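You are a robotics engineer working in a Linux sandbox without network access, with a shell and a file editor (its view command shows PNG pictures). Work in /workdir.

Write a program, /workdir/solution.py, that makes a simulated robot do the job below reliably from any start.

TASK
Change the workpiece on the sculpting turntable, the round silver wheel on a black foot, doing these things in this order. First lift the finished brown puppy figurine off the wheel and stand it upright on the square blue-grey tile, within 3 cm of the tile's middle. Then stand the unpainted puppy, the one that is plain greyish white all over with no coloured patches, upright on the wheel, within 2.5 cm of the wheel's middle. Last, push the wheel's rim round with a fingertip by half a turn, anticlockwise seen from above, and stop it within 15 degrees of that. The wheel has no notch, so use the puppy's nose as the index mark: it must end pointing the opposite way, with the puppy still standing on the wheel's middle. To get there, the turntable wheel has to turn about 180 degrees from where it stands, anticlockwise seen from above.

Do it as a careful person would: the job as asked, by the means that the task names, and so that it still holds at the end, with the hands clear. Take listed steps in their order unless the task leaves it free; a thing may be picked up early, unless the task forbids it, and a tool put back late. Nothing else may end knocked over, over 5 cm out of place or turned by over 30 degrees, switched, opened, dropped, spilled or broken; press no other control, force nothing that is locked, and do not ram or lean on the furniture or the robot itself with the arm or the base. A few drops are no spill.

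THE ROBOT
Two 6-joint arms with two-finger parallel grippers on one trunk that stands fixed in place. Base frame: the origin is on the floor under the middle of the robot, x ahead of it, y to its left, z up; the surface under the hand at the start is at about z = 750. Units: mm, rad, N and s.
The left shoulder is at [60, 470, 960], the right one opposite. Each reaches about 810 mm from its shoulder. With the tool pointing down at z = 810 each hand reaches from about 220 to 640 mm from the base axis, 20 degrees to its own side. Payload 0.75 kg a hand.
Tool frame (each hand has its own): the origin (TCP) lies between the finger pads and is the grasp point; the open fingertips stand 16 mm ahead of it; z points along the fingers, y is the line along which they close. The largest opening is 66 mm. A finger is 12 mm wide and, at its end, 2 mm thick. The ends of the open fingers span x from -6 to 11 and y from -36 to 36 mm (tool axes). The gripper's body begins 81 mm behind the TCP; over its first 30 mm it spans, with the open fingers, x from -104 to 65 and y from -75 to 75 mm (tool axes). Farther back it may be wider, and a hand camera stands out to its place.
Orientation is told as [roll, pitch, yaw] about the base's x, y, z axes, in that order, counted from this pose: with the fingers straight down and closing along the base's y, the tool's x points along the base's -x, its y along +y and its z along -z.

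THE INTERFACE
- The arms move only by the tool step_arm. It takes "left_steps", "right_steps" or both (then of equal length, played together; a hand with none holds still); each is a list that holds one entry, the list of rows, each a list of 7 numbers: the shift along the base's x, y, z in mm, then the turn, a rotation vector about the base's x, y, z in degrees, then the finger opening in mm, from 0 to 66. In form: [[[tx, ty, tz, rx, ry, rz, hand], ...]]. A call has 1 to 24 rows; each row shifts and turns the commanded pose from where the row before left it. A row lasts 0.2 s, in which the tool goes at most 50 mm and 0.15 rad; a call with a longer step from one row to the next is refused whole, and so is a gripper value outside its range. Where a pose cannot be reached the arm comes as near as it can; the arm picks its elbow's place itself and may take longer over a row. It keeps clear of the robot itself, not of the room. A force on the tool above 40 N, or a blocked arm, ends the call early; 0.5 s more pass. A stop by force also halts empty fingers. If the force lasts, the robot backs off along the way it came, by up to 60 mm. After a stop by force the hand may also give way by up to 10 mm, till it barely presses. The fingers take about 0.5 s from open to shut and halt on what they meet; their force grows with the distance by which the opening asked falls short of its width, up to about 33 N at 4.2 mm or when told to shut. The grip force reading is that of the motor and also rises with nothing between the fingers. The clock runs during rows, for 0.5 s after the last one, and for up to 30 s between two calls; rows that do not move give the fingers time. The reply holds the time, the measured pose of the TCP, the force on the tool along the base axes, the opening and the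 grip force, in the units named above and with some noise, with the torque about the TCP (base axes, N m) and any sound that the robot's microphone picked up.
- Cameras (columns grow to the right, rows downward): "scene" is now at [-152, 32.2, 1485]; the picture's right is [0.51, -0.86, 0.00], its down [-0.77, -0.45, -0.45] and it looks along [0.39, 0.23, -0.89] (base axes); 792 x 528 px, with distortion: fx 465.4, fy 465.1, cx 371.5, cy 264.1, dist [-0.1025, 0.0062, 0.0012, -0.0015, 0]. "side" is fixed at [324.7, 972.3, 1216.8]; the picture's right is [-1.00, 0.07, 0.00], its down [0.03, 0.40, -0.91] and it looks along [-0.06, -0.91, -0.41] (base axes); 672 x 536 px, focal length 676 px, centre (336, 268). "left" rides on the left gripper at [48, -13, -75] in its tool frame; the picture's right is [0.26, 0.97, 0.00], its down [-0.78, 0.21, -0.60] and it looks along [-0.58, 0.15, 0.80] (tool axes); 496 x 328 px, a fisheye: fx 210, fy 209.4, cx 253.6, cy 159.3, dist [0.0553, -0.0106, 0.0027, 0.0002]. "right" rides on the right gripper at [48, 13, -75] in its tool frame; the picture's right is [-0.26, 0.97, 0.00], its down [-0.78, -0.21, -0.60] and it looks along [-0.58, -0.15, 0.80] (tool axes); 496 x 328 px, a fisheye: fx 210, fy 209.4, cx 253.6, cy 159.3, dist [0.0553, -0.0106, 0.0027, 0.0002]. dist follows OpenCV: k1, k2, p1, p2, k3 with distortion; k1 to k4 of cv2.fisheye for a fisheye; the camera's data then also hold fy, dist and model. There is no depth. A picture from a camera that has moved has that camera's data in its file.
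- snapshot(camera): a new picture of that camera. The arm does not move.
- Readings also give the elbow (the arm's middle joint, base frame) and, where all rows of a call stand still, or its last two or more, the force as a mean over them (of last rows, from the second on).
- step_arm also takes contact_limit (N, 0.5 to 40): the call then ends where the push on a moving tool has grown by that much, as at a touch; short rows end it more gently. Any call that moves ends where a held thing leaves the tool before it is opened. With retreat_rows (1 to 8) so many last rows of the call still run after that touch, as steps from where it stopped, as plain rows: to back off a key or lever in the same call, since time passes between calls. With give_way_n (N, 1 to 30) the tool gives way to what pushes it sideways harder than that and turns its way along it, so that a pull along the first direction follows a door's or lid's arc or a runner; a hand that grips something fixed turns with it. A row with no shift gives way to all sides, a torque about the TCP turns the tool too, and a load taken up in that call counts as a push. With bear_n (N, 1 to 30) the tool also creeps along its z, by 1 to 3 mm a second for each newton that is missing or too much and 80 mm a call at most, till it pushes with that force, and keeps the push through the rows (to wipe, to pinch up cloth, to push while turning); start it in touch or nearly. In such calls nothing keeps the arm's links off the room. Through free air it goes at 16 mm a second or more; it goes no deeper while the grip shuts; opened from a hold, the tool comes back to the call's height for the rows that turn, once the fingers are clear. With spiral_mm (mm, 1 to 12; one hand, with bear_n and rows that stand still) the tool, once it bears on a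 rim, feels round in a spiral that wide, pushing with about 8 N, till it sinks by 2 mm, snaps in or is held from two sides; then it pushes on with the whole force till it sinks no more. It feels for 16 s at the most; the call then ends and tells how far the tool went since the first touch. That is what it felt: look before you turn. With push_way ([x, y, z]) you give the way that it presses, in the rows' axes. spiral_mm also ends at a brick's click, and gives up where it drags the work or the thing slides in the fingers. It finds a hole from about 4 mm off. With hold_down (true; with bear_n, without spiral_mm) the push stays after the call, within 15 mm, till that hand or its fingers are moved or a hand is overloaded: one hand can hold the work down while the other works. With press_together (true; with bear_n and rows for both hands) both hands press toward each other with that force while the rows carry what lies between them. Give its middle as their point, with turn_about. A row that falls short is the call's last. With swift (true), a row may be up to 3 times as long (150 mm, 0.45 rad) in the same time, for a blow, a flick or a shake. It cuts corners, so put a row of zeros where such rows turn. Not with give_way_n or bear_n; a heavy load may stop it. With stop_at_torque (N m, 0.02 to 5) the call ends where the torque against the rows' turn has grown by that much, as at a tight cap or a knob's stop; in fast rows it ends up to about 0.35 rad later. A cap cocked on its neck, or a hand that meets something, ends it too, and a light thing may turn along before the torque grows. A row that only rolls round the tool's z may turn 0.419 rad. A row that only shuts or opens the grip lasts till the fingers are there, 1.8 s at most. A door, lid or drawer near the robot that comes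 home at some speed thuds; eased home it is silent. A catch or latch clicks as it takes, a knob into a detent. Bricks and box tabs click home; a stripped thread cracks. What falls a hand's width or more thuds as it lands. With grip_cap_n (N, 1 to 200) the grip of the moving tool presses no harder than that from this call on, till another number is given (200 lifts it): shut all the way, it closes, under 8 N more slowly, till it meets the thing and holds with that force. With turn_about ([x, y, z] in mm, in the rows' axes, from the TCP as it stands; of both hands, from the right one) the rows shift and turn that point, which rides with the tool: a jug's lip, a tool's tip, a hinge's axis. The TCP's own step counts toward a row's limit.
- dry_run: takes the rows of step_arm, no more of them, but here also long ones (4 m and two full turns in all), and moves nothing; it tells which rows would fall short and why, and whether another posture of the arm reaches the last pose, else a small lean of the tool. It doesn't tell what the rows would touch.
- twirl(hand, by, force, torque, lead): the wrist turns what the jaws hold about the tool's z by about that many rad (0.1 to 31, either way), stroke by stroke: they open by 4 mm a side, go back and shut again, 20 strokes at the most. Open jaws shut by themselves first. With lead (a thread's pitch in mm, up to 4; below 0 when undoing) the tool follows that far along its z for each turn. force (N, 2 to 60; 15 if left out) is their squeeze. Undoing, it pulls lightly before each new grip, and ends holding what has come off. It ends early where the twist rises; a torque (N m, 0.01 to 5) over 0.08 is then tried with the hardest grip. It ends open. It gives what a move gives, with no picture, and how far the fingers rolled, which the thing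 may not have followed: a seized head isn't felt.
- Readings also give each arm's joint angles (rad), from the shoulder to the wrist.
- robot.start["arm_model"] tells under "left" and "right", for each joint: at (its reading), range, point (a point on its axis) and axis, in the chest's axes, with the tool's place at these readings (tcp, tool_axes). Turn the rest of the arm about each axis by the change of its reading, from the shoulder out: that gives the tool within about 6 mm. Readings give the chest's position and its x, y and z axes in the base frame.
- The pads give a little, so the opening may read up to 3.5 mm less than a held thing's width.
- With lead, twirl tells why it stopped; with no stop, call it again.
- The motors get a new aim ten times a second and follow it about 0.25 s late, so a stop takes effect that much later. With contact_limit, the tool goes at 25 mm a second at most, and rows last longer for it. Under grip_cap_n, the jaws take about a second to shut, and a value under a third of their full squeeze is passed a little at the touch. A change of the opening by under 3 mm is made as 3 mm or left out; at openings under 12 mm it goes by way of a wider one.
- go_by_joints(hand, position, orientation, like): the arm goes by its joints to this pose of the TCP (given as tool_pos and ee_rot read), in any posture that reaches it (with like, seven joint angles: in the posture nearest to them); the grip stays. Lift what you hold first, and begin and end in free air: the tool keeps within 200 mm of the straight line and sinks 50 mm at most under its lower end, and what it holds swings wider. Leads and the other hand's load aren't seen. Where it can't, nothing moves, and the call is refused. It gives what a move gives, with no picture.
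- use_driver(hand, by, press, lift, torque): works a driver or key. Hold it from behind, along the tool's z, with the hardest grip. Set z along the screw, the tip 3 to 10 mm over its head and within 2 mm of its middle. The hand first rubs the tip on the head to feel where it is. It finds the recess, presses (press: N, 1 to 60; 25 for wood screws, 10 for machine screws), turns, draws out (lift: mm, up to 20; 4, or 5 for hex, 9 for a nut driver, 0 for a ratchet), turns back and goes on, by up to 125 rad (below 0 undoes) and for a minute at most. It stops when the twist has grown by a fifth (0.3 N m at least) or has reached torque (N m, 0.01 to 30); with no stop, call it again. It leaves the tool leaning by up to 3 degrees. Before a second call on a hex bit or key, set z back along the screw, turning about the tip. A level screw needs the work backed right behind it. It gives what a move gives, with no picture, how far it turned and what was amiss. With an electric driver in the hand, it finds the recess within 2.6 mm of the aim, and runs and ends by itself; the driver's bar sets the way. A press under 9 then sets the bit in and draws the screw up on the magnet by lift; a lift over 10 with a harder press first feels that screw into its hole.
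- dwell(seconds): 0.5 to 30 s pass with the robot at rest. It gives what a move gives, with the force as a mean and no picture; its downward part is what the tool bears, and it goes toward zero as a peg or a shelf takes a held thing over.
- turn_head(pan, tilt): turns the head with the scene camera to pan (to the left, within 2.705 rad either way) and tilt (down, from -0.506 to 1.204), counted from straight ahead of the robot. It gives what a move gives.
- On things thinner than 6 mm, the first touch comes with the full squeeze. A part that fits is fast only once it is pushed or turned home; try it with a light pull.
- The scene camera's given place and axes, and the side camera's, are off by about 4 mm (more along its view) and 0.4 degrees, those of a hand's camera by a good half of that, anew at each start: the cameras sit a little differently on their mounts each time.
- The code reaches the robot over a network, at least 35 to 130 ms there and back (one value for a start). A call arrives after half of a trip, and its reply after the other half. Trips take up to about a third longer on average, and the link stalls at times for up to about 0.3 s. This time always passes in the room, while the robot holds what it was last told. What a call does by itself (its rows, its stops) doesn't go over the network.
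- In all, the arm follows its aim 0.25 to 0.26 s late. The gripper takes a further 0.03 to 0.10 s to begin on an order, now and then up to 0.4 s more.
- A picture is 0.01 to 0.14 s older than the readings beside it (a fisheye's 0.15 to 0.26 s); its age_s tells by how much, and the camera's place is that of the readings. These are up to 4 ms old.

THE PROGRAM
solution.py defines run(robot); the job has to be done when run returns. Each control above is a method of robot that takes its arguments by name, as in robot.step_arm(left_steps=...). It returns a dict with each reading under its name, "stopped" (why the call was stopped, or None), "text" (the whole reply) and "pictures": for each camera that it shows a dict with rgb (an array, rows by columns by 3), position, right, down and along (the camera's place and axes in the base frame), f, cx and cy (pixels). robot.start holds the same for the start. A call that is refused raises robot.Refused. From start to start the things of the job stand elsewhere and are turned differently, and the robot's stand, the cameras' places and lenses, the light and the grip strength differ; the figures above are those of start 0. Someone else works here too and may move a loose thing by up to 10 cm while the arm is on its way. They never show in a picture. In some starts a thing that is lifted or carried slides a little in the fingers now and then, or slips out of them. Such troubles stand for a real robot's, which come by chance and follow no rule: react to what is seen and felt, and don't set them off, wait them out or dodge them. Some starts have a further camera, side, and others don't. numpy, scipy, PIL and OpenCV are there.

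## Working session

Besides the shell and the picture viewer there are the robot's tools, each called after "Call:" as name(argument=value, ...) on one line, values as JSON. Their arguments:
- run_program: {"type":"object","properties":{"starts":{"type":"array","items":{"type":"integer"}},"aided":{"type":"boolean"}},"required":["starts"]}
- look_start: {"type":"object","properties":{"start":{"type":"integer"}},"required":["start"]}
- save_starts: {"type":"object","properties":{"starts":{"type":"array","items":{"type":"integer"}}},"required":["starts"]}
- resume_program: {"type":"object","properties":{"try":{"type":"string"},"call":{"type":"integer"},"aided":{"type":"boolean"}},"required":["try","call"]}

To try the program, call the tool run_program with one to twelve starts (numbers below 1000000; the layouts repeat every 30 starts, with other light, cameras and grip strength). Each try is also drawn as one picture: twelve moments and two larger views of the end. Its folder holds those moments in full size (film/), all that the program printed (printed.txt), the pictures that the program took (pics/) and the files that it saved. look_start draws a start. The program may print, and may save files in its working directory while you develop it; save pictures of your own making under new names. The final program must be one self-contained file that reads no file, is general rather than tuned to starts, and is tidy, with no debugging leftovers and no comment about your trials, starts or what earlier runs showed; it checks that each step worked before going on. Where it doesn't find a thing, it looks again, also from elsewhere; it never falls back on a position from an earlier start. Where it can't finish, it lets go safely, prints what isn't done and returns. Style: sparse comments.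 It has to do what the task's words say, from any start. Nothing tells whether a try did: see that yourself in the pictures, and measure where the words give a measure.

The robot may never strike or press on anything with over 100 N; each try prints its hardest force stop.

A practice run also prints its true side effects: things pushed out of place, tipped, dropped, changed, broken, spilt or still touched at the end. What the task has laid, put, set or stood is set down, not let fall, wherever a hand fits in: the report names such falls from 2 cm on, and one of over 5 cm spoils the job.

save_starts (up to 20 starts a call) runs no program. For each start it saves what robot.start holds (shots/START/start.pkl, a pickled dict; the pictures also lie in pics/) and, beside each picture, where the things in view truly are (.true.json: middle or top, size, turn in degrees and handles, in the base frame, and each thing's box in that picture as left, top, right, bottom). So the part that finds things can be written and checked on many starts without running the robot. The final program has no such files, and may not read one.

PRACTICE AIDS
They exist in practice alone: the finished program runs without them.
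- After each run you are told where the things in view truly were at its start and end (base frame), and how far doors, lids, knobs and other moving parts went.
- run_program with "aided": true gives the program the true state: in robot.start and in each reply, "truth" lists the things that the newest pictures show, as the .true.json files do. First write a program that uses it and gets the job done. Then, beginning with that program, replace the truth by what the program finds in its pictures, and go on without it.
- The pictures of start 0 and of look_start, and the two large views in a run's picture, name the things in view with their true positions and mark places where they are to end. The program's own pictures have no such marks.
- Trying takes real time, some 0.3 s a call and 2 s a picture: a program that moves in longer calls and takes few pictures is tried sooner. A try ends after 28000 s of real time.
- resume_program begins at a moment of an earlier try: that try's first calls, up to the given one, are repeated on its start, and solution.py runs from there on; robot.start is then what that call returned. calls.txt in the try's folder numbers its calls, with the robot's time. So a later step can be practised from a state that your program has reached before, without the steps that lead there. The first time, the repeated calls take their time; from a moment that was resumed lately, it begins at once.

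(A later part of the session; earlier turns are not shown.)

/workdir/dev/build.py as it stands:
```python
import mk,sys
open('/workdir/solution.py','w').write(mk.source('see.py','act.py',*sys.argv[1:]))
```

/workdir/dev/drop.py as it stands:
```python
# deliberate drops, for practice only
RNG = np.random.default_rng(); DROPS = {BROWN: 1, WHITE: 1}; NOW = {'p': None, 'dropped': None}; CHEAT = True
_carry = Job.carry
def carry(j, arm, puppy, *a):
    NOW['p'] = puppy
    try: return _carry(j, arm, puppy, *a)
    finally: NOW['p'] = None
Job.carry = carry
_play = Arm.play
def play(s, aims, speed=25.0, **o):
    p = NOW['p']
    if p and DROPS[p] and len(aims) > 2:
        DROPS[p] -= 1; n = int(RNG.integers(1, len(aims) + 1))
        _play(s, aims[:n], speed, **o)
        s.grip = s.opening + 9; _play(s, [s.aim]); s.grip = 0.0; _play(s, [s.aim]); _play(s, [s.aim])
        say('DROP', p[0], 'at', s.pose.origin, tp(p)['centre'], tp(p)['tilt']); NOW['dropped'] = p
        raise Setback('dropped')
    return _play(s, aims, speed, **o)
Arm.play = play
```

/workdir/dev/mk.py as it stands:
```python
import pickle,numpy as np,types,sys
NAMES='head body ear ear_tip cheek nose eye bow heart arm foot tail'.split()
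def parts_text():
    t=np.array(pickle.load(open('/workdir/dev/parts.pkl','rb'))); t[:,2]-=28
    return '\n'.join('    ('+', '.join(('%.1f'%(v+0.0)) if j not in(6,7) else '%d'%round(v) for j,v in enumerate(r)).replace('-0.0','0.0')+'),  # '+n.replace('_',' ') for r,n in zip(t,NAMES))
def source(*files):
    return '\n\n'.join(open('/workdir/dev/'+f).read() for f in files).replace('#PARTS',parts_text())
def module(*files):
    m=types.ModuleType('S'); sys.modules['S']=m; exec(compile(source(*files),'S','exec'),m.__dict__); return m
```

Call:
run_program(starts=[19,18,11,13], aided=true)

```text
start 19: the program ran to its end; ended at 1275 s after 476 calls; force stops 0; side effects: brown puppy tipped; picture: runs/015_start19/film.png
truly, at the start (base frame, mm): brown puppy figurine middle [368.0, -50.0, 817.0], turned 90.0 degrees; grey work tile middle [357.0, 108.0, 753.0], turned 90.0 degrees; unpainted puppy figurine middle [378.0, -262.0, 776.0], turned 31.0 degrees; sculpting turntable top [370.0, -50.0, 791.0], turned 90.0 degrees; turntable wheel middle [370.0, -50.0, 786.0], turned to 0.0 degrees (shut 0.0, open 360.0); sculpting turntable middle [370.0, -50.0, 765.0], turned 90.0 degrees; steel tool cup middle [470.0, 305.0, 795.0], turned 90.0 degrees; crumpled tissue middle [582.0, 276.0, 760.0]; clay berry pot middle [563.0, -128.0, 775.0], turned 170.0 degrees; clay pebble pot middle [569.0, -184.0, 775.0], turned 130.0 degrees; black saucepan middle [705.0, 79.0, 817.0], turned -36.0 degrees; checked drying tray middle [560.0, -140.0, 754.0], turned 90.0 degrees; white tile middle [638.0, 122.0, 755.0], turned 93.0 degrees; clay flower pot middle [575.0, -240.0, 775.0], turned 90.0 degrees; white clay disc middle [598.0, 333.0, 754.0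]; peach clay ball middle [562.0, 410.0, 765.0]
truly, at the end (base frame, mm): brown puppy figurine middle [362.0, 105.0, 771.0], turned -87.0 degrees; grey work tile middle [356.0, 116.0, 753.0], turned 90.0 degrees; unpainted puppy figurine middle [378.0, -262.0, 776.0], turned 31.0 degrees; sculpting turntable top [370.0, -50.0, 791.0], turned 90.0 degrees; turntable wheel middle [370.0, -50.0, 786.0], turned to -0.3 degrees (shut 0.0, open 360.0); sculpting turntable middle [370.0, -50.0, 765.0], turned 90.0 degrees; steel tool cup middle [470.0, 305.0, 795.0], turned 90.0 degrees; crumpled tissue middle [582.0, 276.0, 760.0]; white tile middle [638.0, 122.0, 755.0], turned 93.0 degrees; clay berry pot middle [563.0, -128.0, 775.0], turned 170.0 degrees; checked drying tray middle [560.0, -140.0, 754.0], turned 90.0 degrees; black saucepan middle [705.0, 79.0, 817.0], turned -36.0 degrees; white clay disc middle [598.0, 333.0, 754.0]; clay flower pot middle [575.0, -240.0, 775.0], turned 90.0 degrees; clay pebble pot middle [569.0, -184.0, 775.0], turned 130.0 degrees; yellow paint dish middle [645.0, -410.0, 756.0], turned 90.0 degrees
truly, parts that move: turntable wheel turns from 0 (shut) to 360 (open) degrees: 0 at the start, -0.3 to 0 on the way, -0.3 at the end; long-nose pliers handle turns from 0 (shut) to 14 (open) degrees: -0 at the start, -0 to -0 on the way, -0 at the end
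[370] Looking again: a pose was out of reach
[398] Looking again: a pose was out of reach
[425] Looking again: a pose was out of reach
[454] Looking again: a pose was out of reach
[476] Looking again: the brown puppy is not where it was
[476] Stopped, as too many setbacks. Not done: stand the brown puppy on the tile; stand the unpainted puppy on the wheel; push the wheel round by half a turn.

start 18: the program ran to its end; ended at 259 s after 99 calls; force stops 0; side effects: brown puppy tipped; brown puppy was dropped, not set down; brown puppy figurine was let fall 7 cm into its place; picture: runs/015_start18/film.png
truly, at the start (base frame, mm): brown puppy figurine middle [418.0, 50.0, 817.0], turned 90.0 degrees; grey work tile middle [490.0, 244.0, 753.0], turned 58.0 degrees; unpainted puppy figurine middle [313.0, -114.0, 776.0], turned 44.0 degrees; sculpting turntable top [420.0, 50.0, 791.0], turned 90.0 degrees; turntable wheel middle [420.0, 50.0, 786.0], turned to 0.0 degrees (shut 0.0, open 360.0); sculpting turntable middle [420.0, 50.0, 765.0], turned 90.0 degrees; clay flower pot middle [625.0, -140.0, 775.0], turned 90.0 degrees; clay pebble pot middle [619.0, -84.0, 775.0], turned 130.0 degrees; clay berry pot middle [613.0, -28.0, 775.0], turned 170.0 degrees; checked drying tray middle [610.0, -40.0, 754.0], turned 90.0 degrees; pink paint dish middle [695.0, -235.0, 756.0], turned 90.0 degrees; yellow paint dish middle [695.0, -310.0, 756.0], turned 90.0 degrees
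truly, at the end (base frame, mm): brown puppy figurine middle [417.0, 152.0, 765.0], turned 9.0 degrees; grey work tile middle [490.0, 244.0, 753.0], turned 58.0 degrees; unpainted puppy figurine middle [313.0, -114.0, 776.0], turned 44.0 degrees; sculpting turntable top [420.0, 50.0, 791.0], turned 89.0 degrees; turntable wheel middle [420.0, 50.0, 786.0], turned to -0.6 degrees (shut 0.0, open 360.0); sculpting turntable middle [420.0, 50.0, 765.0], turned 90.0 degrees; clay berry pot middle [613.0, -28.0, 775.0], turned 170.0 degrees; checked drying tray middle [610.0, -40.0, 754.0], turned 90.0 degrees; clay pebble pot middle [619.0, -84.0, 775.0], turned 130.0 degrees; clay flower pot middle [625.0, -140.0, 775.0], turned 90.0 degrees; white tile middle [688.0, 222.0, 755.0], turned 93.0 degrees; black saucepan middle [755.0, 179.0, 817.0], turned -36.0 degrees; steel tool cup middle [520.0, 405.0, 795.0], turned 90.0 degrees; pink cloud mould middle [788.0, -22.0, 762.0], turned 90.0 degrees; crumpled tissue middle [632.0, 376.0, 760.0]; pink paint dish middle [695.0, -235.0, 756.0], turned 90.0 degrees
truly, parts that move: turntable wheel turns from 0 (shut) to 360 (open) degrees: 0 at the start, -0.6 to 0 on the way, -0.6 at the end; long-nose pliers handle turns from 0 (shut) to 14 (open) degrees: -0 at the start, -0 to -0 on the way, -0 at the end
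[45] Looking again: dropped
[73] Looking again: the brown puppy has been moved
[99] Traceback (most recent call last):
  File "solution.py", line 1210, in run
    try: _run(Spy(robot))
         ~~~~^^^^^^^^^^^^
  File "solution.py", line 1143, in run
    Job(robot).run()
    ~~~~~~~~~~~~~~^^
  File "solution.py", line 1131, in run
    self.survey()
    ~~~~~~~~~~~^^
  File "solution.py", line 1174, in g
    try: r = f(*a, **k)
             ~^^^^^^^^^
  File "solution.py", line 822, in survey
    if not any(self.examine(puppy, *place) for place in places):
           ~~~^^^^^^^^^^^^^^^^^^^^^^^^^^^^^^^^^^^^^^^^^^^^^^^^^
  File "solution.py", line 822, in <genexpr>
    if not any(self.examine(puppy, *place) for place in places):
               ~~~~~~~~~~~~^^^^^^^^^^^^^^^
  File "solution.py", line 1174, in g
    try: r = f(*a, **k)
             ~^^^^^^^^^
  File "solution.py", line 854, in examine
    pictures.append(self.look_at(place, yaw))
                    ~~~~~~~~~~~~^^^^^^^^^^^^
  File "solution.py", line 796, in look_at
    arm.travel(Pose(np.r_[place[:2], CLUTTER_Z], leaning(arm.outward(place) + yaw, 15)).backed(10), tolerance=12)
                                                         ~~~~~~~~~~~^^^^^^^
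  File "solution.py", line 584, in outward
    return bearing(point - self.shoulder)
                   ~~~~~~^~~~~~~~~~~~~~~
ValueError: operands could not be broadcast together with shapes (2,) (3,)

start 11: the program ran to its end; ended at 799 s after 319 calls; force stops 0; side effects: brown puppy tipped; brown puppy was dropped, not set down; brown puppy figurine was let fall 11 cm into its place; picture: runs/015_start11/film.png
truly, at the start (base frame, mm): brown puppy figurine middle [368.0, 50.0, 817.0], turned 90.0 degrees; grey work tile middle [301.0, 342.0, 753.0], turned 43.0 degrees; unpainted puppy figurine middle [389.0, -74.0, 776.0], turned 68.0 degrees; sculpting turntable top [370.0, 50.0, 791.0], turned 90.0 degrees; turntable wheel middle [370.0, 50.0, 786.0], turned to 0.0 degrees (shut 0.0, open 360.0); sculpting turntable middle [370.0, 50.0, 765.0], turned 90.0 degrees; steel tool cup middle [470.0, 405.0, 795.0], turned 90.0 degrees; clay berry pot middle [563.0, -28.0, 775.0], turned 170.0 degrees; clay pebble pot middle [569.0, -84.0, 775.0], turned 130.0 degrees; checked drying tray middle [560.0, -40.0, 754.0], turned 90.0 degrees; clay flower pot middle [575.0, -140.0, 775.0], turned 90.0 degrees; crumpled tissue middle [582.0, 376.0, 760.0]; black saucepan middle [705.0, 179.0, 817.0], turned -36.0 degrees; white tile middle [638.0, 222.0, 755.0], turned 93.0 degrees; white clay disc middle [598.0, 433.0, 754.0]; peach clay ball middle [562.0, 510.0, 765.0]
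truly, at the end (base frame, mm): brown puppy figurine middle [347.0, 264.0, 765.0], turned -130.0 degrees; grey work tile middle [301.0, 342.0, 753.0], turned 43.0 degrees; unpainted puppy figurine middle [389.0, -74.0, 776.0], turned 68.0 degrees; sculpting turntable top [373.0, 44.0, 791.0], turned 79.0 degrees; turntable wheel middle [373.0, 44.0, 786.0], turned to -11.2 degrees (shut 0.0, open 360.0); sculpting turntable middle [373.0, 44.0, 765.0], turned 90.0 degrees; clay berry pot middle [563.0, -28.0, 775.0], turned 170.0 degrees; checked drying tray middle [560.0, -40.0, 754.0], turned 90.0 degrees; clay pebble pot middle [569.0, -84.0, 775.0], turned 130.0 degrees; steel tool cup middle [470.0, 405.0, 795.0], turned 90.0 degrees; white tile middle [638.0, 222.0, 755.0], turned 93.0 degrees; black saucepan middle [705.0, 179.0, 817.0], turned -36.0 degrees; clay flower pot middle [575.0, -140.0, 775.0], turned 90.0 degrees; crumpled tissue middle [582.0, 376.0, 760.0]; yellow paint dish middle [645.0, -310.0, 756.0], turned 90.0 degrees; pink cloud mould middle [738.0, -22.0, 762.0], turned 90.0 degrees
truly, parts that move: turntable wheel turns from 0 (shut) to 360 (open) degrees: 0 at the start, -14.6 to 0 on the way, -11.2 at the end; long-nose pliers handle turns from 0 (shut) to 14 (open) degrees: -0 at the start, -0 to -0 on the way, -0 at the end
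[103] Looking again: stopped in row 6 (left hand): the held thing left the tool; the commanded pose is now the measured one
[223] Looking again: the hand met no surface
[254] Looking again: stopped in row 1 (left hand): the held thing left the tool; the commanded pose is now the measured one
[255] Looking again: stopped in row 6 (left hand): the held thing left the tool; the commanded pose is now the measured one
[280] Looking again: stopped in row 3 (left hand): the held thing left the tool; the commanded pose is now the measured one
[319] Traceback (most recent call last):
  File "solution.py", line 1210, in run
    try: _run(Spy(robot))
         ~~~~^^^^^^^^^^^^
  File "solution.py", line 1143, in run
    Job(robot).run()
    ~~~~~~~~~~~~~~^^
  File "solution.py", line 1131, in run
    self.survey()
    ~~~~~~~~~~~^^
  File "solution.py", line 1174, in g
    try: r = f(*a, **k)
             ~^^^^^^^^^
  File "solution.py", line 822, in survey
    if not any(self.examine(puppy, *place) for place in places):
           ~~~^^^^^^^^^^^^^^^^^^^^^^^^^^^^^^^^^^^^^^^^^^^^^^^^^
  File "solution.py", line 822, in <genexpr>
    if not any(self.examine(puppy, *place) for place in places):
               ~~~~~~~~~~~~^^^^^^^^^^^^^^^
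  File "solution.py", line 1174, in g
    try: r = f(*a, **k)
             ~^^^^^^^^^
  File "solution.py", line 854, in examine
    pictures.append(self.look_at(place, yaw))
                    ~~~~~~~~~~~~^^^^^^^^^^^^
  File "solution.py", line 796, in look_at
    arm.travel(Pose(np.r_[place[:2], CLUTTER_Z], leaning(arm.outward(place) + yaw, 15)).backed(10), tolerance=12)
                                                         ~~~~~~~~~~~^^^^^^^
  File "solution.py", line 584, in outward
    return bearing(point - self.shoulder)
                   ~~~~~~^~~~~~~~~~~~~~~
ValueError: operands could not be broadcast together with shapes (2,) (3,)

start 13: the program ran to its end; ended at 181 s after 82 calls; force stops 0; side effects: brown puppy tipped; brown puppy was dropped, not set down; brown puppy figurine was let fall 6 cm into its place; picture: runs/015_start13/film.png
truly, at the start (base frame, mm): brown puppy figurine middle [368.0, -100.0, 817.0], turned 90.0 degrees; grey work tile middle [256.0, 58.0, 753.0], turned 101.0 degrees; unpainted puppy figurine middle [413.0, -302.0, 776.0], turned 8.0 degrees; sculpting turntable top [370.0, -100.0, 791.0], turned 90.0 degrees; turntable wheel middle [370.0, -100.0, 786.0], turned to 0.0 degrees (shut 0.0, open 360.0); sculpting turntable middle [370.0, -100.0, 765.0], turned 90.0 degrees; clay flower pot middle [575.0, -290.0, 775.0], turned 90.0 degrees; steel tool cup middle [470.0, 255.0, 795.0], turned 90.0 degrees; clay pebble pot middle [569.0, -234.0, 775.0], turned 130.0 degrees; pink paint dish middle [645.0, -385.0, 756.0], turned 90.0 degrees; yellow paint dish middle [645.0, -460.0, 756.0], turned 90.0 degrees; clay berry pot middle [563.0, -178.0, 775.0], turned 170.0 degrees; checked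 drying tray middle [560.0, -190.0, 754.0], turned 90.0 degrees; black saucepan middle [705.0, 29.0, 817.0], turned -36.0 degrees; white tile middle [638.0, 72.0, 755.0], turned 93.0 degrees; crumpled tissue middle [582.0, 226.0, 760.0]
truly, at the end (base frame, mm): brown puppy figurine middle [317.0, 72.0, 769.0], turned -160.0 degrees; grey work tile middle [256.0, 58.0, 753.0], turned 100.0 degrees; unpainted puppy figurine middle [413.0, -302.0, 776.0], turned 8.0 degrees; sculpting turntable top [370.0, -100.0, 791.0], turned 90.0 degrees; turntable wheel middle [370.0, -100.0, 786.0], turned to -0.2 degrees (shut 0.0, open 360.0); patterned mug middle [470.0, 513.0, 797.0], turned 150.0 degrees; steel tool cup middle [470.0, 255.0, 795.0], turned 90.0 degrees; peach clay ball middle [562.0, 360.0, 765.0]; yellow clay punch middle [573.0, 428.0, 763.0], turned 90.0 degrees; red clay punch middle [578.0, 416.0, 763.0], turned 90.0 degrees; small clear box middle [575.0, 422.0, 759.0], turned 125.0 degrees; small wire coil middle [564.0, 358.0, 755.0], turned 90.0 degrees; clay flower pot middle [575.0, -290.0, 775.0], turned 90.0 degrees; clay pebble pot middle [569.0, -234.0, 775.0], turned 130.0 degrees; clear clay press plate middle [468.0, 675.0, 767.0], turned 98.0 degrees; sealed white clay pack middle [582.0, 569.0, 757.0]
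truly, parts that move: turntable wheel turns from 0 (shut) to 360 (open) degrees: 0 at the start, -0.2 to 0 on the way, -0.2 at the end
[37] Looking again: dropped
[82] Traceback (most recent call last):
  File "solution.py", line 1210, in run
    try: _run(Spy(robot))
         ~~~~^^^^^^^^^^^^
  File "solution.py", line 1143, in run
    Job(robot).run()
    ~~~~~~~~~~~~~~^^
  File "solution.py", line 1131, in run
    self.survey()
    ~~~~~~~~~~~^^
  File "solution.py", line 1174, in g
    try: r = f(*a, **k)
             ~^^^^^^^^^
  File "solution.py", line 822, in survey
    if not any(self.examine(puppy, *place) for place in places):
           ~~~^^^^^^^^^^^^^^^^^^^^^^^^^^^^^^^^^^^^^^^^^^^^^^^^^
  File "solution.py", line 822, in <genexpr>
    if not any(self.examine(puppy, *place) for place in places):
               ~~~~~~~~~~~~^^^^^^^^^^^^^^^
  File "solution.py", line 1174, in g
    try: r = f(*a, **k)
             ~^^^^^^^^^
  File "solution.py", line 854, in examine
    pictures.append(self.look_at(place, yaw))
                    ~~~~~~~~~~~~^^^^^^^^^^^^
  File "solution.py", line 796, in look_at
    arm.travel(Pose(np.r_[place[:2], CLUTTER_Z], leaning(arm.outward(place) + yaw, 15)).backed(10), tolerance=12)
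                                                         ~~~~~~~~~~~^^^^^^^
  File "solution.py", line 584, in outward
    return bearing(point - self.shoulder)
                   ~~~~~~^~~~~~~~~~~~~~~
ValueError: operands could not be broadcast together with shapes (2,) (3,)
```

```bash
cd /workdir/dev; wc -l see.py act.py dbg.py drop.py build.py; cat act.py
```

```text
  502 see.py
  628 act.py
   69 dbg.py
   19 drop.py
    2 build.py
 1220 total
class Unfinished(Exception):
    """The job cannot go on."""


class Setback(Exception):
    """A step went wrong and is to be tried again."""


def leaning(yaw, lean):
    """Tool axes with the fingers leaning from straight down toward that bearing, closing across it."""
    return turn("yz", [-lean, yaw]) @ DOWN


def set_on(point, axes):
    return Pose(point + UP * FIGURINE.depth(axes), axes)


class Arm:
    """One arm, steered by where its hand truly is as far as the calibration tells."""

    def __init__(self, robot, side):
        self.robot, self.side = robot, side
        model = robot.start["arm_model"][side]
        chest = pose_of(robot.start["chest position"], robot.start["chest axes"])
        self.rest, points, axes = (np.array(model[key])[JOINTS] for key in ("at", "point", "axis"))
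        self.points, self.axes = chest.at(points), unit(axes) @ chest.axes.T
        self.tool = chest @ pose_of(model["tcp"], model["tool_axes"])
        self.shoulder, self.mirror = self.points[1], np.sign(self.axes[0, 2])
        self.offsets, self.calibrated, self.grip = np.zeros(6), False, OPEN
        self.read(robot.start)
        self.aim = self.reading
        data = robot.start["pictures"][side]
        self.mount = fit_mount(data, self.reading.inverse() @ camera_pose(data), self.opening)

    def read(self, reply):
        self.joints = np.array(reply[f"{self.side}_joint angles"])[JOINTS]
        axes = Rotation.from_euler("xyz", reply[f"{self.side}_ee_rot"]).as_matrix() @ DOWN
        self.reading = Pose(np.array(reply[f"{self.side}_tool_pos"], float), axes)
        self.opening = reply[f"{self.side}_opening"]

    def forward(self, joints):
        pose = self.tool
        for point, axis, angle in reversed(list(zip(self.points, self.axes, np.degrees(joints - self.rest)))):
            spin = rotation(axis * angle)
            pose = Pose(point - spin @ point, spin) @ pose
        return pose

    def inverse(self, pose):
        upper, fore = np.linalg.norm(self.points[[2, 4]] - self.points[[1, 2]], axis=1)

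        def triangle(tool):
            w = tool.backed(WRIST).origin - self.shoulder
            d = min(np.linalg.norm(w), upper + fore - 1)
            rise = np.arcsin(unit(w)[2]) + np.arccos((upper ** 2 + d ** 2 - fore ** 2) / (2 * upper * d))
            elbow = np.arccos((upper ** 2 + fore ** 2 - d ** 2) / (2 * upper * fore))
            return np.array([self.mirror * np.arctan2(w[1], w[0]), -rise, -elbow])

        arm = self.rest[:3] + triangle(pose) - triangle(self.tool)
        wrist = Rotation.from_matrix(self.forward(np.r_[arm, 0, 0, 0]).axes.T @ pose.axes).as_euler("ZYZ")
        return np.r_[arm, wrist * [self.mirror, 1, self.mirror]]

    def within_reach(self, pose):
        """The pose drawn in toward the shoulder as far as needed."""
        w = pose.backed(WRIST).origin - self.shoulder
        excess = np.hypot(w[0], w[1]) - np.sqrt(REACH ** 2 - w[2] ** 2)
        return pose.shifted(-max(excess, 0) * direction(bearing(w)))

    def outward(self, point):
        return bearing(point - self.shoulder)

    def strain(self, pose):
        """How awkward the pose is for this arm; infinite where it cannot take it."""
        stretch = np.linalg.norm(pose.backed(WRIST).origin - self.shoulder)
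        if not 180 < stretch < REACH + 6:
            return np.inf
        roll, bend, spin = np.abs(np.degrees(self.inverse(pose)[3:]))
        if roll > 120 or spin > 160 or not 18 < bend < 118:
            return np.inf
        return (max(stretch - 545, 0) / 12) ** 2 + (roll / 45) ** 2 + (spin / 60) ** 2 + (max(40 - bend, 0) / 8) ** 2

    def motion(self, joints, change):
        """How the hand moves when the joints turn on by these angles."""
        return self.forward(joints + change) @ self.forward(joints).inverse()

    @property
    def pose(self):
        return self.motion(self.joints, self.offsets) @ self.reading

    @property
    def holding(self):
        return self.grip == 0 and self.opening > EMPTY

    def picture(self):
        """The hand camera's picture. The fingers are masked by their shape: what they hold looks as dark."""
        hand = self.pose
        picture = Picture(self.robot.snapshot(camera=self.side)["pictures"][self.side], hand @ self.mount)
        picture = picture.masked(hand.at(BETWEEN_FINGERS), clear=1)
        for finger in finger_outlines(self.opening):
            picture = picture.masked(hand.at(finger))
        return picture

    def fit_offsets(self, sightings, wheel):
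        """Fits the joints' offsets so that all sightings show one level wheel; gives its middle and the worst miss."""
        def misses(x):
            tops = [self.motion(joints, x[:6]) @ top for joints, top in sightings]
            each = [np.r_[top.origin - [*x[6:], WHEEL_Z], 1.5 * np.degrees(top.axes[:2, 2])] for top in tops]
            return np.r_[np.ravel(each), 0.6 * x[:6] / LIKELY_OFFSETS, 0.1 * (x[6:] - wheel[:2])]

        fit = least_squares(misses, np.r_[self.offsets, wheel[:2]])
        self.offsets = fit.x[:6]
        return np.r_[fit.x[6:], WHEEL_Z], np.abs(fit.fun[:-8]).max()

    def play(self, aims, speed=25.0, **options):
        """Moves the aim through these poses at so many mm a row, then lets the arm come to rest."""
        rows = []
        for aim in aims:
            step = self.aim.to(aim)
            count = int(max(np.linalg.norm(step[:3]) / speed, np.linalg.norm(step[3:]) / 8)) + 1
            rows += [[*map(float, step / count), self.grip]] * count
            self.aim = aim
        rows += [[0.0] * 6 + [self.grip]] * 2
        for first in range(0, len(rows), 24):
            reply = self.robot.step_arm(**{f"{self.side}_steps": [rows[first:first + 24]]}, **options)
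            self.read(reply)
            if reply["stopped"] or "out of reach" in reply["text"]:
                self.aim = self.reading
                raise Setback(reply["stopped"] or "a pose was out of reach")

    def set_grip(self, opening, force=GRIP_N):
        self.grip = float(opening)
        self.play([self.aim], grip_cap_n=force)

    def reach(self, target, tolerance=1.5, speed=20.0):
        """Goes straight to the target and takes up what the soft joints fall short."""
        for _ in range(5):
            miss = self.pose.to(target)
            if 0 < miss[2] < 3:
                miss[2] = 0
            if np.linalg.norm(miss[:3]) < tolerance and np.linalg.norm(miss[3:]) < tolerance:
                return
            self.play([self.aim.moved(miss)], speed)

    def raised(self, pose, height):
        """The pose lifted by the shoulder joint alone; its friction then cannot make the hand drag sideways."""
        return self.motion(self.joints, np.array([0, -height / apart(pose.origin, self.shoulder), 0, 0, 0, 0])) @ pose

    def lift(self, height):
        self.play([self.raised(self.aim, height)], 12)

    def rise(self, height):
        for _ in range(3):
            missing = height - self.pose.origin[2]
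            if missing > 8:
                self.play([self.aim.shifted(UP * (missing + 10))], 40)

    def aloft(self, pose, height):
        """The pose, no lower than the height and with the hand's body above all that is on the table."""
        height = max(height, CLUTTER_Z - (HAND_BODY @ pose.axes[2]).min())
        return self.within_reach(pose.shifted(UP * max(height - pose.origin[2], 0)))

    def hovers(self, pose):
        return np.linalg.norm(self.pose.to(self.within_reach(pose.backed(HOVER)))) < 25

    def travel(self, target, height=CLEAR_Z, tolerance=4.0):
        """Goes up to the height, across with the wrist turning the way that its joints allow, and down."""
        target = self.within_reach(target)
        step = self.pose.to(target)
        if np.linalg.norm(step[:2]) > 25 or np.linalg.norm(step[3:]) > 20:
            self.rise(self.aloft(self.pose, height).origin[2])
            start, end = self.pose, self.aloft(target, height)
            first, last = self.inverse(start), self.inverse(end)
            count = int(max(np.linalg.norm(end.origin - start.origin) / 24, np.abs(last - first).max() / 0.1)) + 2
            aims = []
            for share in np.arange(1, count + 1) / count:
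                axes = self.forward(first + share * (last - first)).axes
                pose = self.aloft(Pose(start.origin + share * (end.origin - start.origin) + 8 * UP, axes), height)
                aims.append(self.forward(self.inverse(pose) - self.offsets))
            self.play(aims, 40)
        self.reach(target, tolerance)

    def touch_down(self, target):
        """Sinks in small steps toward the target until the hand stays behind its aim, resting on something."""
        self.reach(self.raised(target, 12), 2.5, speed=10)
        behind = -SHOULDER_PLAY
        for _ in range(40):
            height = self.pose.origin[2] - target.origin[2]
            self.lift(-2)
            sunk = height - (self.pose.origin[2] - target.origin[2])
            behind = 0 if sunk > 1 else behind + 2 - sunk
            if behind > (5 if height < 4 else 11):
                return
            if height < -12:
                break
        raise Setback("the hand met no surface")

    def let_go(self, opening):
        """Eases the press and the grip first, so that the fingers do not flick what they hold."""
        self.lift(0.6 * SHOULDER_PLAY)
        self.set_grip(0, force=3)
        self.set_grip(min(self.opening + 5, opening))
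        self.set_grip(opening)
        self.lift(SHOULDER_PLAY + 8)

    def park(self):
        self.rise(CLEAR_Z)
        self.grip = OPEN
        self.travel(Pose(self.shoulder + [270, -0.1 * self.shoulder[1], 25], DOWN), tolerance=25)


@dataclass
class Way:
    cost: float
    arm: Arm = None
    hand: Pose = None
    opening: float = OPEN
    ends: list = None


class Job:
    def __init__(self, robot):
        self.robot = robot
        self.arms = [Arm(robot, side) for side in ("left", "right")]
        self.wheel = self.tile = None
        self.overviews = []  # the head camera's first and latest picture of the table
        self.puppies = {BROWN: None, WHITE: None}
        self.turned = 0.0  # how far the wheel has gone round
        self.first_nose = None  # where the nose pointed before that
        self.mark = None  # at the last look: the turn, the nose, the wheel's middle as the puppy sees it

    def goal(self, puppy):
        return self.tile if puppy == BROWN else self.wheel

    def level(self, point):
        if apart(point, self.wheel) < WHEEL_R:
            return self.wheel[2]
        return TILE_Z if apart(point, self.tile) < TILE_HALF + 5 else TABLE_Z

    def heading_error(self, puppy, heading):
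        """Once it has stood on the wheel, the unpainted puppy must keep in step with it."""
        if puppy == BROWN or self.first_nose is None:
            return 0.0
        return abs(wrap(heading - self.first_nose - self.turned))

    def at_goal(self, puppy):
        pose = self.puppies[puppy]
        if pose is None or pose.tilt > 10 or self.heading_error(puppy, pose.heading) > 10:
            return False
        return apart(pose.origin, self.goal(puppy)) < (18 if puppy == BROWN else 14)

    # Looking

    def head_picture(self, pan, tilt):
        self.robot.turn_head(pan=pan, tilt=tilt)
        return Picture(self.robot.snapshot(camera="scene")["pictures"]["scene"])

    def unchanged(self, point):
        """Whether the head camera sees the same thing there as at first."""
        first, now = (View(picture, WHITE, point, 25).detail for picture in self.overviews)
        return ((now - first) ** 2).sum() < 0.4 * (now ** 2).sum()

    def new_places(self):
        """Where the head camera sees something that was not there at first."""
        grid = level_grid(WORK_MIDDLE, TABLE_Z + 20, PUPPY_HALF, 2.0)
        (first, _), (now, seen) = (picture.sample(picture.log, grid) for picture in self.overviews)
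        first, now = (blur(image, 0.5) - blur(image, 3) for image in (first, now))
        news = blur(((now - first) ** 2 - first ** 2) * seen, 5)
        for _ in range(3):
            at = peak(news)
            if news[at] > 0.001:
                yield grid[at]
            news[np.linalg.norm(grid - grid[at], axis=-1) < 60] = 0

    def nearest_arm(self, place):
        return min(self.arms, key=lambda arm: apart(arm.shoulder, place))

    def look_at(self, place, yaw=0):
        """A picture by the nearer hand, from a height at which it touches nothing."""
        arm = self.nearest_arm(place)
        self.make_room(arm)
        arm.grip = OPEN
        arm.travel(Pose(np.r_[place[:2], CLUTTER_Z], leaning(arm.outward(place) + yaw, 15)).backed(10), tolerance=12)
        return arm.picture()

    def survey(self):
        """Finds the wheel, the tile and both puppies afresh: with the head camera, and else with the hands."""
        for arm in self.arms:
            arm.park()
        picture = self.head_picture(0, 0.92)
        self.overviews = [(self.overviews or [picture])[0], picture]
        by_head = chain([picture], (self.head_picture(pan, 1.0) for pan in (0.3, -0.3)))
        wheel = tile = None
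        missing = [BROWN, WHITE]
        for picture in chain(by_head, map(self.look_at, SWEEP)):
            wheel = find_wheel(picture) if wheel is None else wheel
            tile = find_tile(picture) if tile is None else tile
            if wheel is not None and tile is not None:
                self.wheel, self.tile = wheel, tile
                break
        else:
            raise Unfinished(f"the {'wheel' if wheel is None else 'tile'} is nowhere to be seen")
        for picture in chain(self.overviews[1:], by_head):
            missing = [puppy for puppy in missing if not self.find_standing(picture, puppy)]
            if not missing:
                break
        for puppy in missing:
            places = [(place, 35) for place in self.new_places()] + [(place, 85) for place in SWEEP]
            if not any(self.examine(puppy, *place) for place in places):
                raise Unfinished(f"the {puppy} is nowhere to be seen")
        self.read_mark()

    def candidates(self, picture, puppy, near, reach, attitudes):
        """Matches and poses of a puppy within reach of a point. It cannot have come to where nothing has changed."""
        last = self.puppies[puppy]
        areas = [(np.r_[near[:2], TABLE_Z], reach)]
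        if np.all(np.abs(near[:2] - self.wheel[:2]) < np.add(reach, WHEEL_R)):
            areas.insert(0, (self.wheel, WHEEL_R) if np.min(reach) > WHEEL_R else (np.r_[near[:2], self.wheel[2]], reach))
        for middle, half in areas:
            _, pose = match_puppy(picture, puppy, middle, half, attitudes)
            if pose and abs(self.level(pose.origin) - middle[2]) < 10:
                if not (last and apart(pose.origin, last.origin) > 30 and self.unchanged(pose.origin)):
                    yield self.refit(picture, puppy, pose)

    def find_standing(self, picture, puppy):
        last = self.puppies[puppy]
        for area in ([(last.origin, 45)] if last else []) + [(WORK_MIDDLE, PUPPY_HALF)]:
            for match, pose in self.candidates(picture, puppy, *area, STANDING):
                if match > SURE[puppy]:
                    self.puppies[puppy] = pose
                    return True
        return False

    def examine(self, puppy, place, reach):
        """Looks for a standing or fallen puppy near a place; one pose has to fit the views from three sides."""
        if any(pose and apart(pose.origin, place) < 25 for name, pose in self.puppies.items() if name != puppy):
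            return False
        self.take_up(self.nearest_arm(place))
        pictures, poses = [], []
        for yaw in (0, -45, 45):
            pictures.append(self.look_at(place, yaw))
            for attitudes in (STANDING, LYING):
                fits = self.candidates(pictures[-1], puppy, place, reach, attitudes)
                poses += [pose for match, pose in fits if match > FAINT[puppy]]
            if not poses:
                return False
        tracks = [[self.track(picture, puppy, pose, 12) for picture in pictures] for pose in poses]
        match, pose = best((np.mean([match for match, _ in fits]), best(fits)[1]) for fits in tracks)
        if match > LIKELY[puppy]:
            self.puppies[puppy] = pose
        return match > LIKELY[puppy]

    def refit(self, picture, puppy, pose):
        return fit_puppy(picture, puppy, pose, self.level(pose.origin), pose.tilt < 10)

    def track(self, picture, puppy, pose, reach):
        """The match and the pose of a puppy that is turned about as expected, within reach of its expected place."""
        near = np.r_[pose.origin[:2], self.level(pose.origin)]
        fits = self.refit(picture, puppy, pose), match_puppy(picture, puppy, near, reach, [pose.axes])
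        return best(fit for fit in fits if fit[1] and np.linalg.norm(pose.to(fit[1])[3:]) < 20)

    def watch(self, picture, puppy):
        """Updates a puppy's pose from a close picture."""
        match, pose = self.track(picture, puppy, self.puppies[puppy], 25)
        if match < (LIKELY[puppy] + FAINT[puppy]) / 2:
            raise Setback(f"the {puppy} is not where it was")
        self.puppies[puppy] = pose

    def read_mark(self):
        """Takes the wheel's turn from the nose, unless the puppy has shifted on the wheel since the last look."""
        pose = self.puppies[WHITE]
        if pose.tilt > 10 or apart(pose.origin, self.wheel) > WHEEL_R:
            self.mark = None
            return
        middle = pose.inverse().at(self.wheel)
        if self.mark and apart(middle, self.mark[2]) < 7:
            self.turned = self.mark[0] + wrap(pose.heading - self.mark[1])
        if self.first_nose is None and self.at_goal(BROWN):
            self.first_nose = pose.heading
        self.mark = self.turned, pose.heading, middle

    def sight_wheel(self, picture):
        top = fit_wheel(picture, self.wheel)
        if top is None:
            near = find_wheel(picture, self.wheel)
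            top = None if near is None else fit_wheel(picture, near)
        return top

    def sight_goal(self, picture, puppy):
        """Updates the goal from a close picture; False if that does not show it."""
        if puppy == BROWN:
            tile = find_tile(picture, self.tile)
            self.tile = self.tile if tile is None else tile
            return tile is not None
        top = self.sight_wheel(picture)
        self.wheel = top.origin if top else self.wheel
        return bool(top)

    def over_wheel(self, arm, yaw=0, lean=20, distance=70):
        return Pose(self.wheel + 35 * UP, leaning(arm.outward(self.wheel) + yaw, lean)).backed(distance)

    def make_room(self, arm):
        for other in self.arms:
            if other is not arm:
                other.park()

    def take_up(self, arm):
        """Gives the arm the room and, once, calibrates it on the wheel, which it sees from several sides."""
        self.make_room(arm)
        if arm.calibrated:
            return
        sightings, told = [], self.wheel
        for view in WHEEL_VIEWS:
            arm.travel(self.over_wheel(arm, *view), tolerance=12)
            top = self.sight_wheel(arm.picture())
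            if top:
                sightings.append((arm.joints, arm.reading @ arm.pose.inverse() @ top))
                self.wheel, miss = arm.fit_offsets(sightings, told)
                if miss > 5 or apart(self.wheel, told) > 25:
                    break
        else:
            arm.calibrated = len(sightings) >= 4
        if not arm.calibrated:
            arm.offsets = np.zeros(6)
            raise Setback("the views of the wheel do not agree")

    # Planning

    def crowding(self, hand, puppy, opening):
        """How near the hand comes to the table, the stand and the things about; infinite at a touch."""
        posts = [(self.wheel, WHEEL_R, self.wheel[2])]
        posts += [(pose.origin, 26, pose.origin[2] + 30) for name, pose in self.puppies.items() if name != puppy]
        cost = 0
        for points, least, wanted in ((finger_outlines(opening).reshape(-1, 3), 0, 12), (HAND_BODY, 3, 30)):
            x, y, z = hand.at(points).T
            gaps = [z - TABLE_Z, np.maximum(x - STAND_X, z - STAND_Z)]
            gaps += [np.maximum(np.hypot(x - at[0], y - at[1]) - radius, z - top) for at, radius, top in posts]
            gap = np.min(gaps)
            cost += np.inf if gap < least else 30 * (max(wanted - gap, 0) / (wanted - least)) ** 2
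        x, _, z = hand.at(HAND_BODY).T
        among_tools = np.minimum(x - self.wheel[0] - BARE_DEPTH, CLUTTER_Z - 35 - z).max()
        return cost + 2 * max(among_tools, 0)

    def pose_cost(self, arm, hand, puppy, opening):
        cost = self.crowding(hand, puppy, opening)
        if cost < np.inf:
            lean = bearing(-hand.axes[2, [2, 0]])
            cost += arm.strain(hand) + ((lean - 20) / 15) ** 2
        return cost

    def grasps(self, pose):
        """Ways to take the head between the pads: the hand's pose, the opening and a cost."""
        head = pose.at(FIGURINE.centres[0])
        yaws = pose.heading + np.arange(0, 360, 90) if pose.tilt < 10 else bearing(pose.axes[:, 2]) + np.array([0, 180])
        for yaw in yaws:
            by_ears = abs(direction(yaw + 90) @ pose.axes[:, 1])
            opening = AJAR + (OPEN - AJAR) * by_ears
            for lean in range(-55, 56, 5):
                axes = leaning(yaw, lean)
                hand = Pose(head - axes @ PAD, axes)
                low = self.level(head) + 4 - hand.at(finger_outlines(opening))[..., 2].min()
                yield hand.backed(max(low, 0) / np.cos(np.radians(lean))), opening, 25 * by_ears

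    def placing(self, arm, puppy, held, ends):
        """The cost and the attitude of the best way to put the puppy, held like this, on its goal."""
        hands = (set_on(self.goal(puppy), axes) @ held.inverse() for _, axes in ends)
        costs = [cost + self.pose_cost(arm, hand, puppy, OPEN) for (cost, _), hand in zip(ends, hands)]
        return min(costs), ends[np.argmin(costs)][1]

    def best_way(self, puppy, pose, ends):
        """The cheapest way to take the puppy from this pose to its goal, in one of the attitudes with their costs."""
        way = Way(np.inf)
        for arm in self.arms:
            for hand, opening, cost in self.grasps(pose):
                cost += self.pose_cost(arm, hand, puppy, opening) - 3 * arm.hovers(hand)
                if cost < way.cost:
                    cost += self.placing(arm, puppy, hand.inverse() @ pose, ends)[0]
                    way = Way(cost, arm, hand, opening, ends) if cost < way.cost else way
        return way

    def plan(self, puppy):
        """The way to stand the puppy on its goal or, if it lies awkwardly, to lay it there for a second grasp."""
        pose = self.puppies[puppy]
        headings = (self.first_nose or 0) + self.turned + np.arange(0, 360, 15)
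        upright = [(5 * self.heading_error(puppy, heading), turn("z", heading)) for heading in headings]
        way = self.best_way(puppy, pose, upright)
        if pose.tilt > 10 and way.cost > SECOND_GRASP:
            lying = [turn("z", yaw) @ pose.axes for yaw in range(0, 360, 30)]
            costs = [self.best_way(puppy, set_on(self.goal(puppy), axes), upright).cost for axes in lying]
            detour = self.best_way(puppy, pose, list(zip(costs, lying)))
            way = detour if detour.cost + 20 < way.cost else way
        if way.cost == np.inf:
            raise Unfinished(f"no hand can take the {puppy} from where it is")
        return way

    # Doing

    def pick(self, puppy):
        """Grips the puppy; gives the way that it is to go and its pose in the hand."""
        for looks in range(5):
            way = self.plan(puppy)
            arm = way.arm
            if looks and arm.hovers(way.hand):
                break
            self.take_up(arm)
            arm.grip = way.opening
            arm.travel(way.hand.backed(HOVER))
            self.watch(arm.picture(), puppy)
        else:
            raise Setback(f"the {puppy} keeps changing its place")
        grasp = self.puppies[puppy].inverse() @ way.hand
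        for distance in (35, 0):
            arm.reach((self.puppies[puppy] @ grasp).backed(distance))
            match, pose = self.track(arm.picture(), puppy, self.puppies[puppy], 8)
            if match < FAINT[puppy] or np.linalg.norm(self.puppies[puppy].to(pose)) > 15:
                arm.reach(arm.pose.backed(HOVER - distance), 8)
                raise Setback(f"the {puppy} has been moved")
            self.puppies[puppy] = pose
        arm.reach(pose @ grasp)
        held = arm.pose.inverse() @ pose
        arm.set_grip(0)
        return way, held

    def hold(self, arm, puppy, picture, held):
        """The puppy's pose in the hand now, for it may have slid."""
        if not arm.holding:
            raise Setback(f"the {puppy} is not in the hand")
        match, pose = fit_puppy(picture, puppy, arm.pose @ held, rounds=12)
        return arm.pose.inverse() @ pose if match > FAINT[puppy] else held

    def carry(self, arm, puppy, held, ends):
        """Brings the puppy over its goal; gives its pose in the hand and the pose in which it is to rest."""
        arm.lift(SHOULDER_PLAY + 12)
        arm.rise(CARRY_Z)
        held = self.hold(arm, puppy, arm.picture(), held)
        extra = 0
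        for _ in range(6):
            cost, axes = self.placing(arm, puppy, held, ends)
            if cost == np.inf:
                raise Setback(f"the {puppy} cannot be put on its goal like this")
            goal = self.goal(puppy)
            hand = set_on(goal, axes) @ held.inverse()
            arm.travel(hand.shifted(UP * (CARRY_Z - hand.origin[2] + extra)), CARRY_Z)
            picture = arm.picture()
            held = self.hold(arm, puppy, picture, held)
            if not self.sight_goal(picture.masked((arm.pose @ held).at(FIGURINE.skin)), puppy):
                extra += 45
            elif apart(goal, self.goal(puppy)) < 20:
                return held, set_on(self.goal(puppy), axes)
            else:
                extra = 0
        raise Setback(f"the goal of the {puppy} is not where it was")

    def set_down(self, arm, puppy, held, pose):
        arm.travel((pose @ held.inverse()).shifted(22 * UP), CARRY_Z, 3)
        held = self.hold(arm, puppy, arm.picture(), held)
        arm.touch_down(pose @ held.inverse())
        self.puppies[puppy] = pose
        arm.let_go(OPEN)

    def transfer(self, puppy):
        """Takes the puppy to its goal; if that fails with the puppy in the hand, puts it back."""
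        self.mark = None
        way, held = self.pick(puppy)
        try:
            self.set_down(way.arm, puppy, *self.carry(way.arm, puppy, held, way.ends))
        finally:
            for _ in range(3):
                if way.arm.holding:
                    with suppress(Setback, self.robot.Refused):
                        self.set_down(way.arm, puppy, held, self.puppies[puppy])

    def stroke(self, arm, angle):
        """Pushes the rim round with the shut fingers' tip, ending on the side that faces the shoulder."""
        outward = arm.outward(self.wheel)
        axes = leaning(outward, 20)
        tips = self.wheel - RIM_PATH_R * direction(outward + np.linspace(-angle, 0, int(abs(angle) / 5) + 2))
        path = [Pose(tip - axes @ FINGERTIP, axes) for tip in tips]
        arm.reach(path[0].shifted(UP * (CLEAR_Z - 15 - path[0].origin[2])), 6)
        arm.set_grip(0)
        arm.reach(path[0].shifted(25 * UP), 6)
        arm.touch_down(path[0])
        start = arm.aim
        arm.play([start.moved(path[0].to(pose)) for pose in path[1:]])
        self.turned += angle
        self.puppies[WHITE] = Pose(self.wheel, turn("z", angle)) @ self.puppies[WHITE].shifted(-self.wheel)
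        arm.lift(SHOULDER_PLAY + 20)
        arm.rise(CLEAR_Z - 15)

    def turn_wheel(self):
        arm = self.nearest_arm(self.wheel)
        self.take_up(arm)
        for _ in range(8):
            arm.grip = OPEN
            arm.travel(self.over_wheel(arm))
            picture = arm.picture()
            if not self.sight_goal(picture, WHITE):
                raise Setback("the wheel is not where it was")
            self.watch(picture, WHITE)
            self.read_mark()
            left = HALF_TURN - self.turned
            if abs(left) < 5 or not self.at_goal(WHITE):
                return
            self.stroke(arm, left / np.ceil(abs(left) / LONGEST_STROKE))
        raise Unfinished("the wheel does not follow the finger")

    def to_do(self):
        """The steps that are not done, in their order."""
        steps = [("stand the brown puppy on the tile", self.at_goal(BROWN), lambda: self.transfer(BROWN)),
                 ("stand the unpainted puppy on the wheel", self.at_goal(WHITE), lambda: self.transfer(WHITE)),
                 ("push the wheel round by half a turn", abs(HALF_TURN - self.turned) < 9, self.turn_wheel)]
        return [(name, step) for name, done, step in steps if not done]

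    def run(self):
        try:
            for _ in range(16):
                try:
                    self.survey()
                    if not self.to_do():
                        return print("Done.")
                    self.to_do()[0][1]()
                except (Setback, self.robot.Refused) as setback:
                    print(f"Looking again: {setback}")
            raise Unfinished("too many setbacks")
        except Unfinished as reason:
            print(f"Stopped, as {reason}. Not done: {'; '.join(name for name, _ in self.to_do())}.")


def run(robot):
    Job(robot).run()
```

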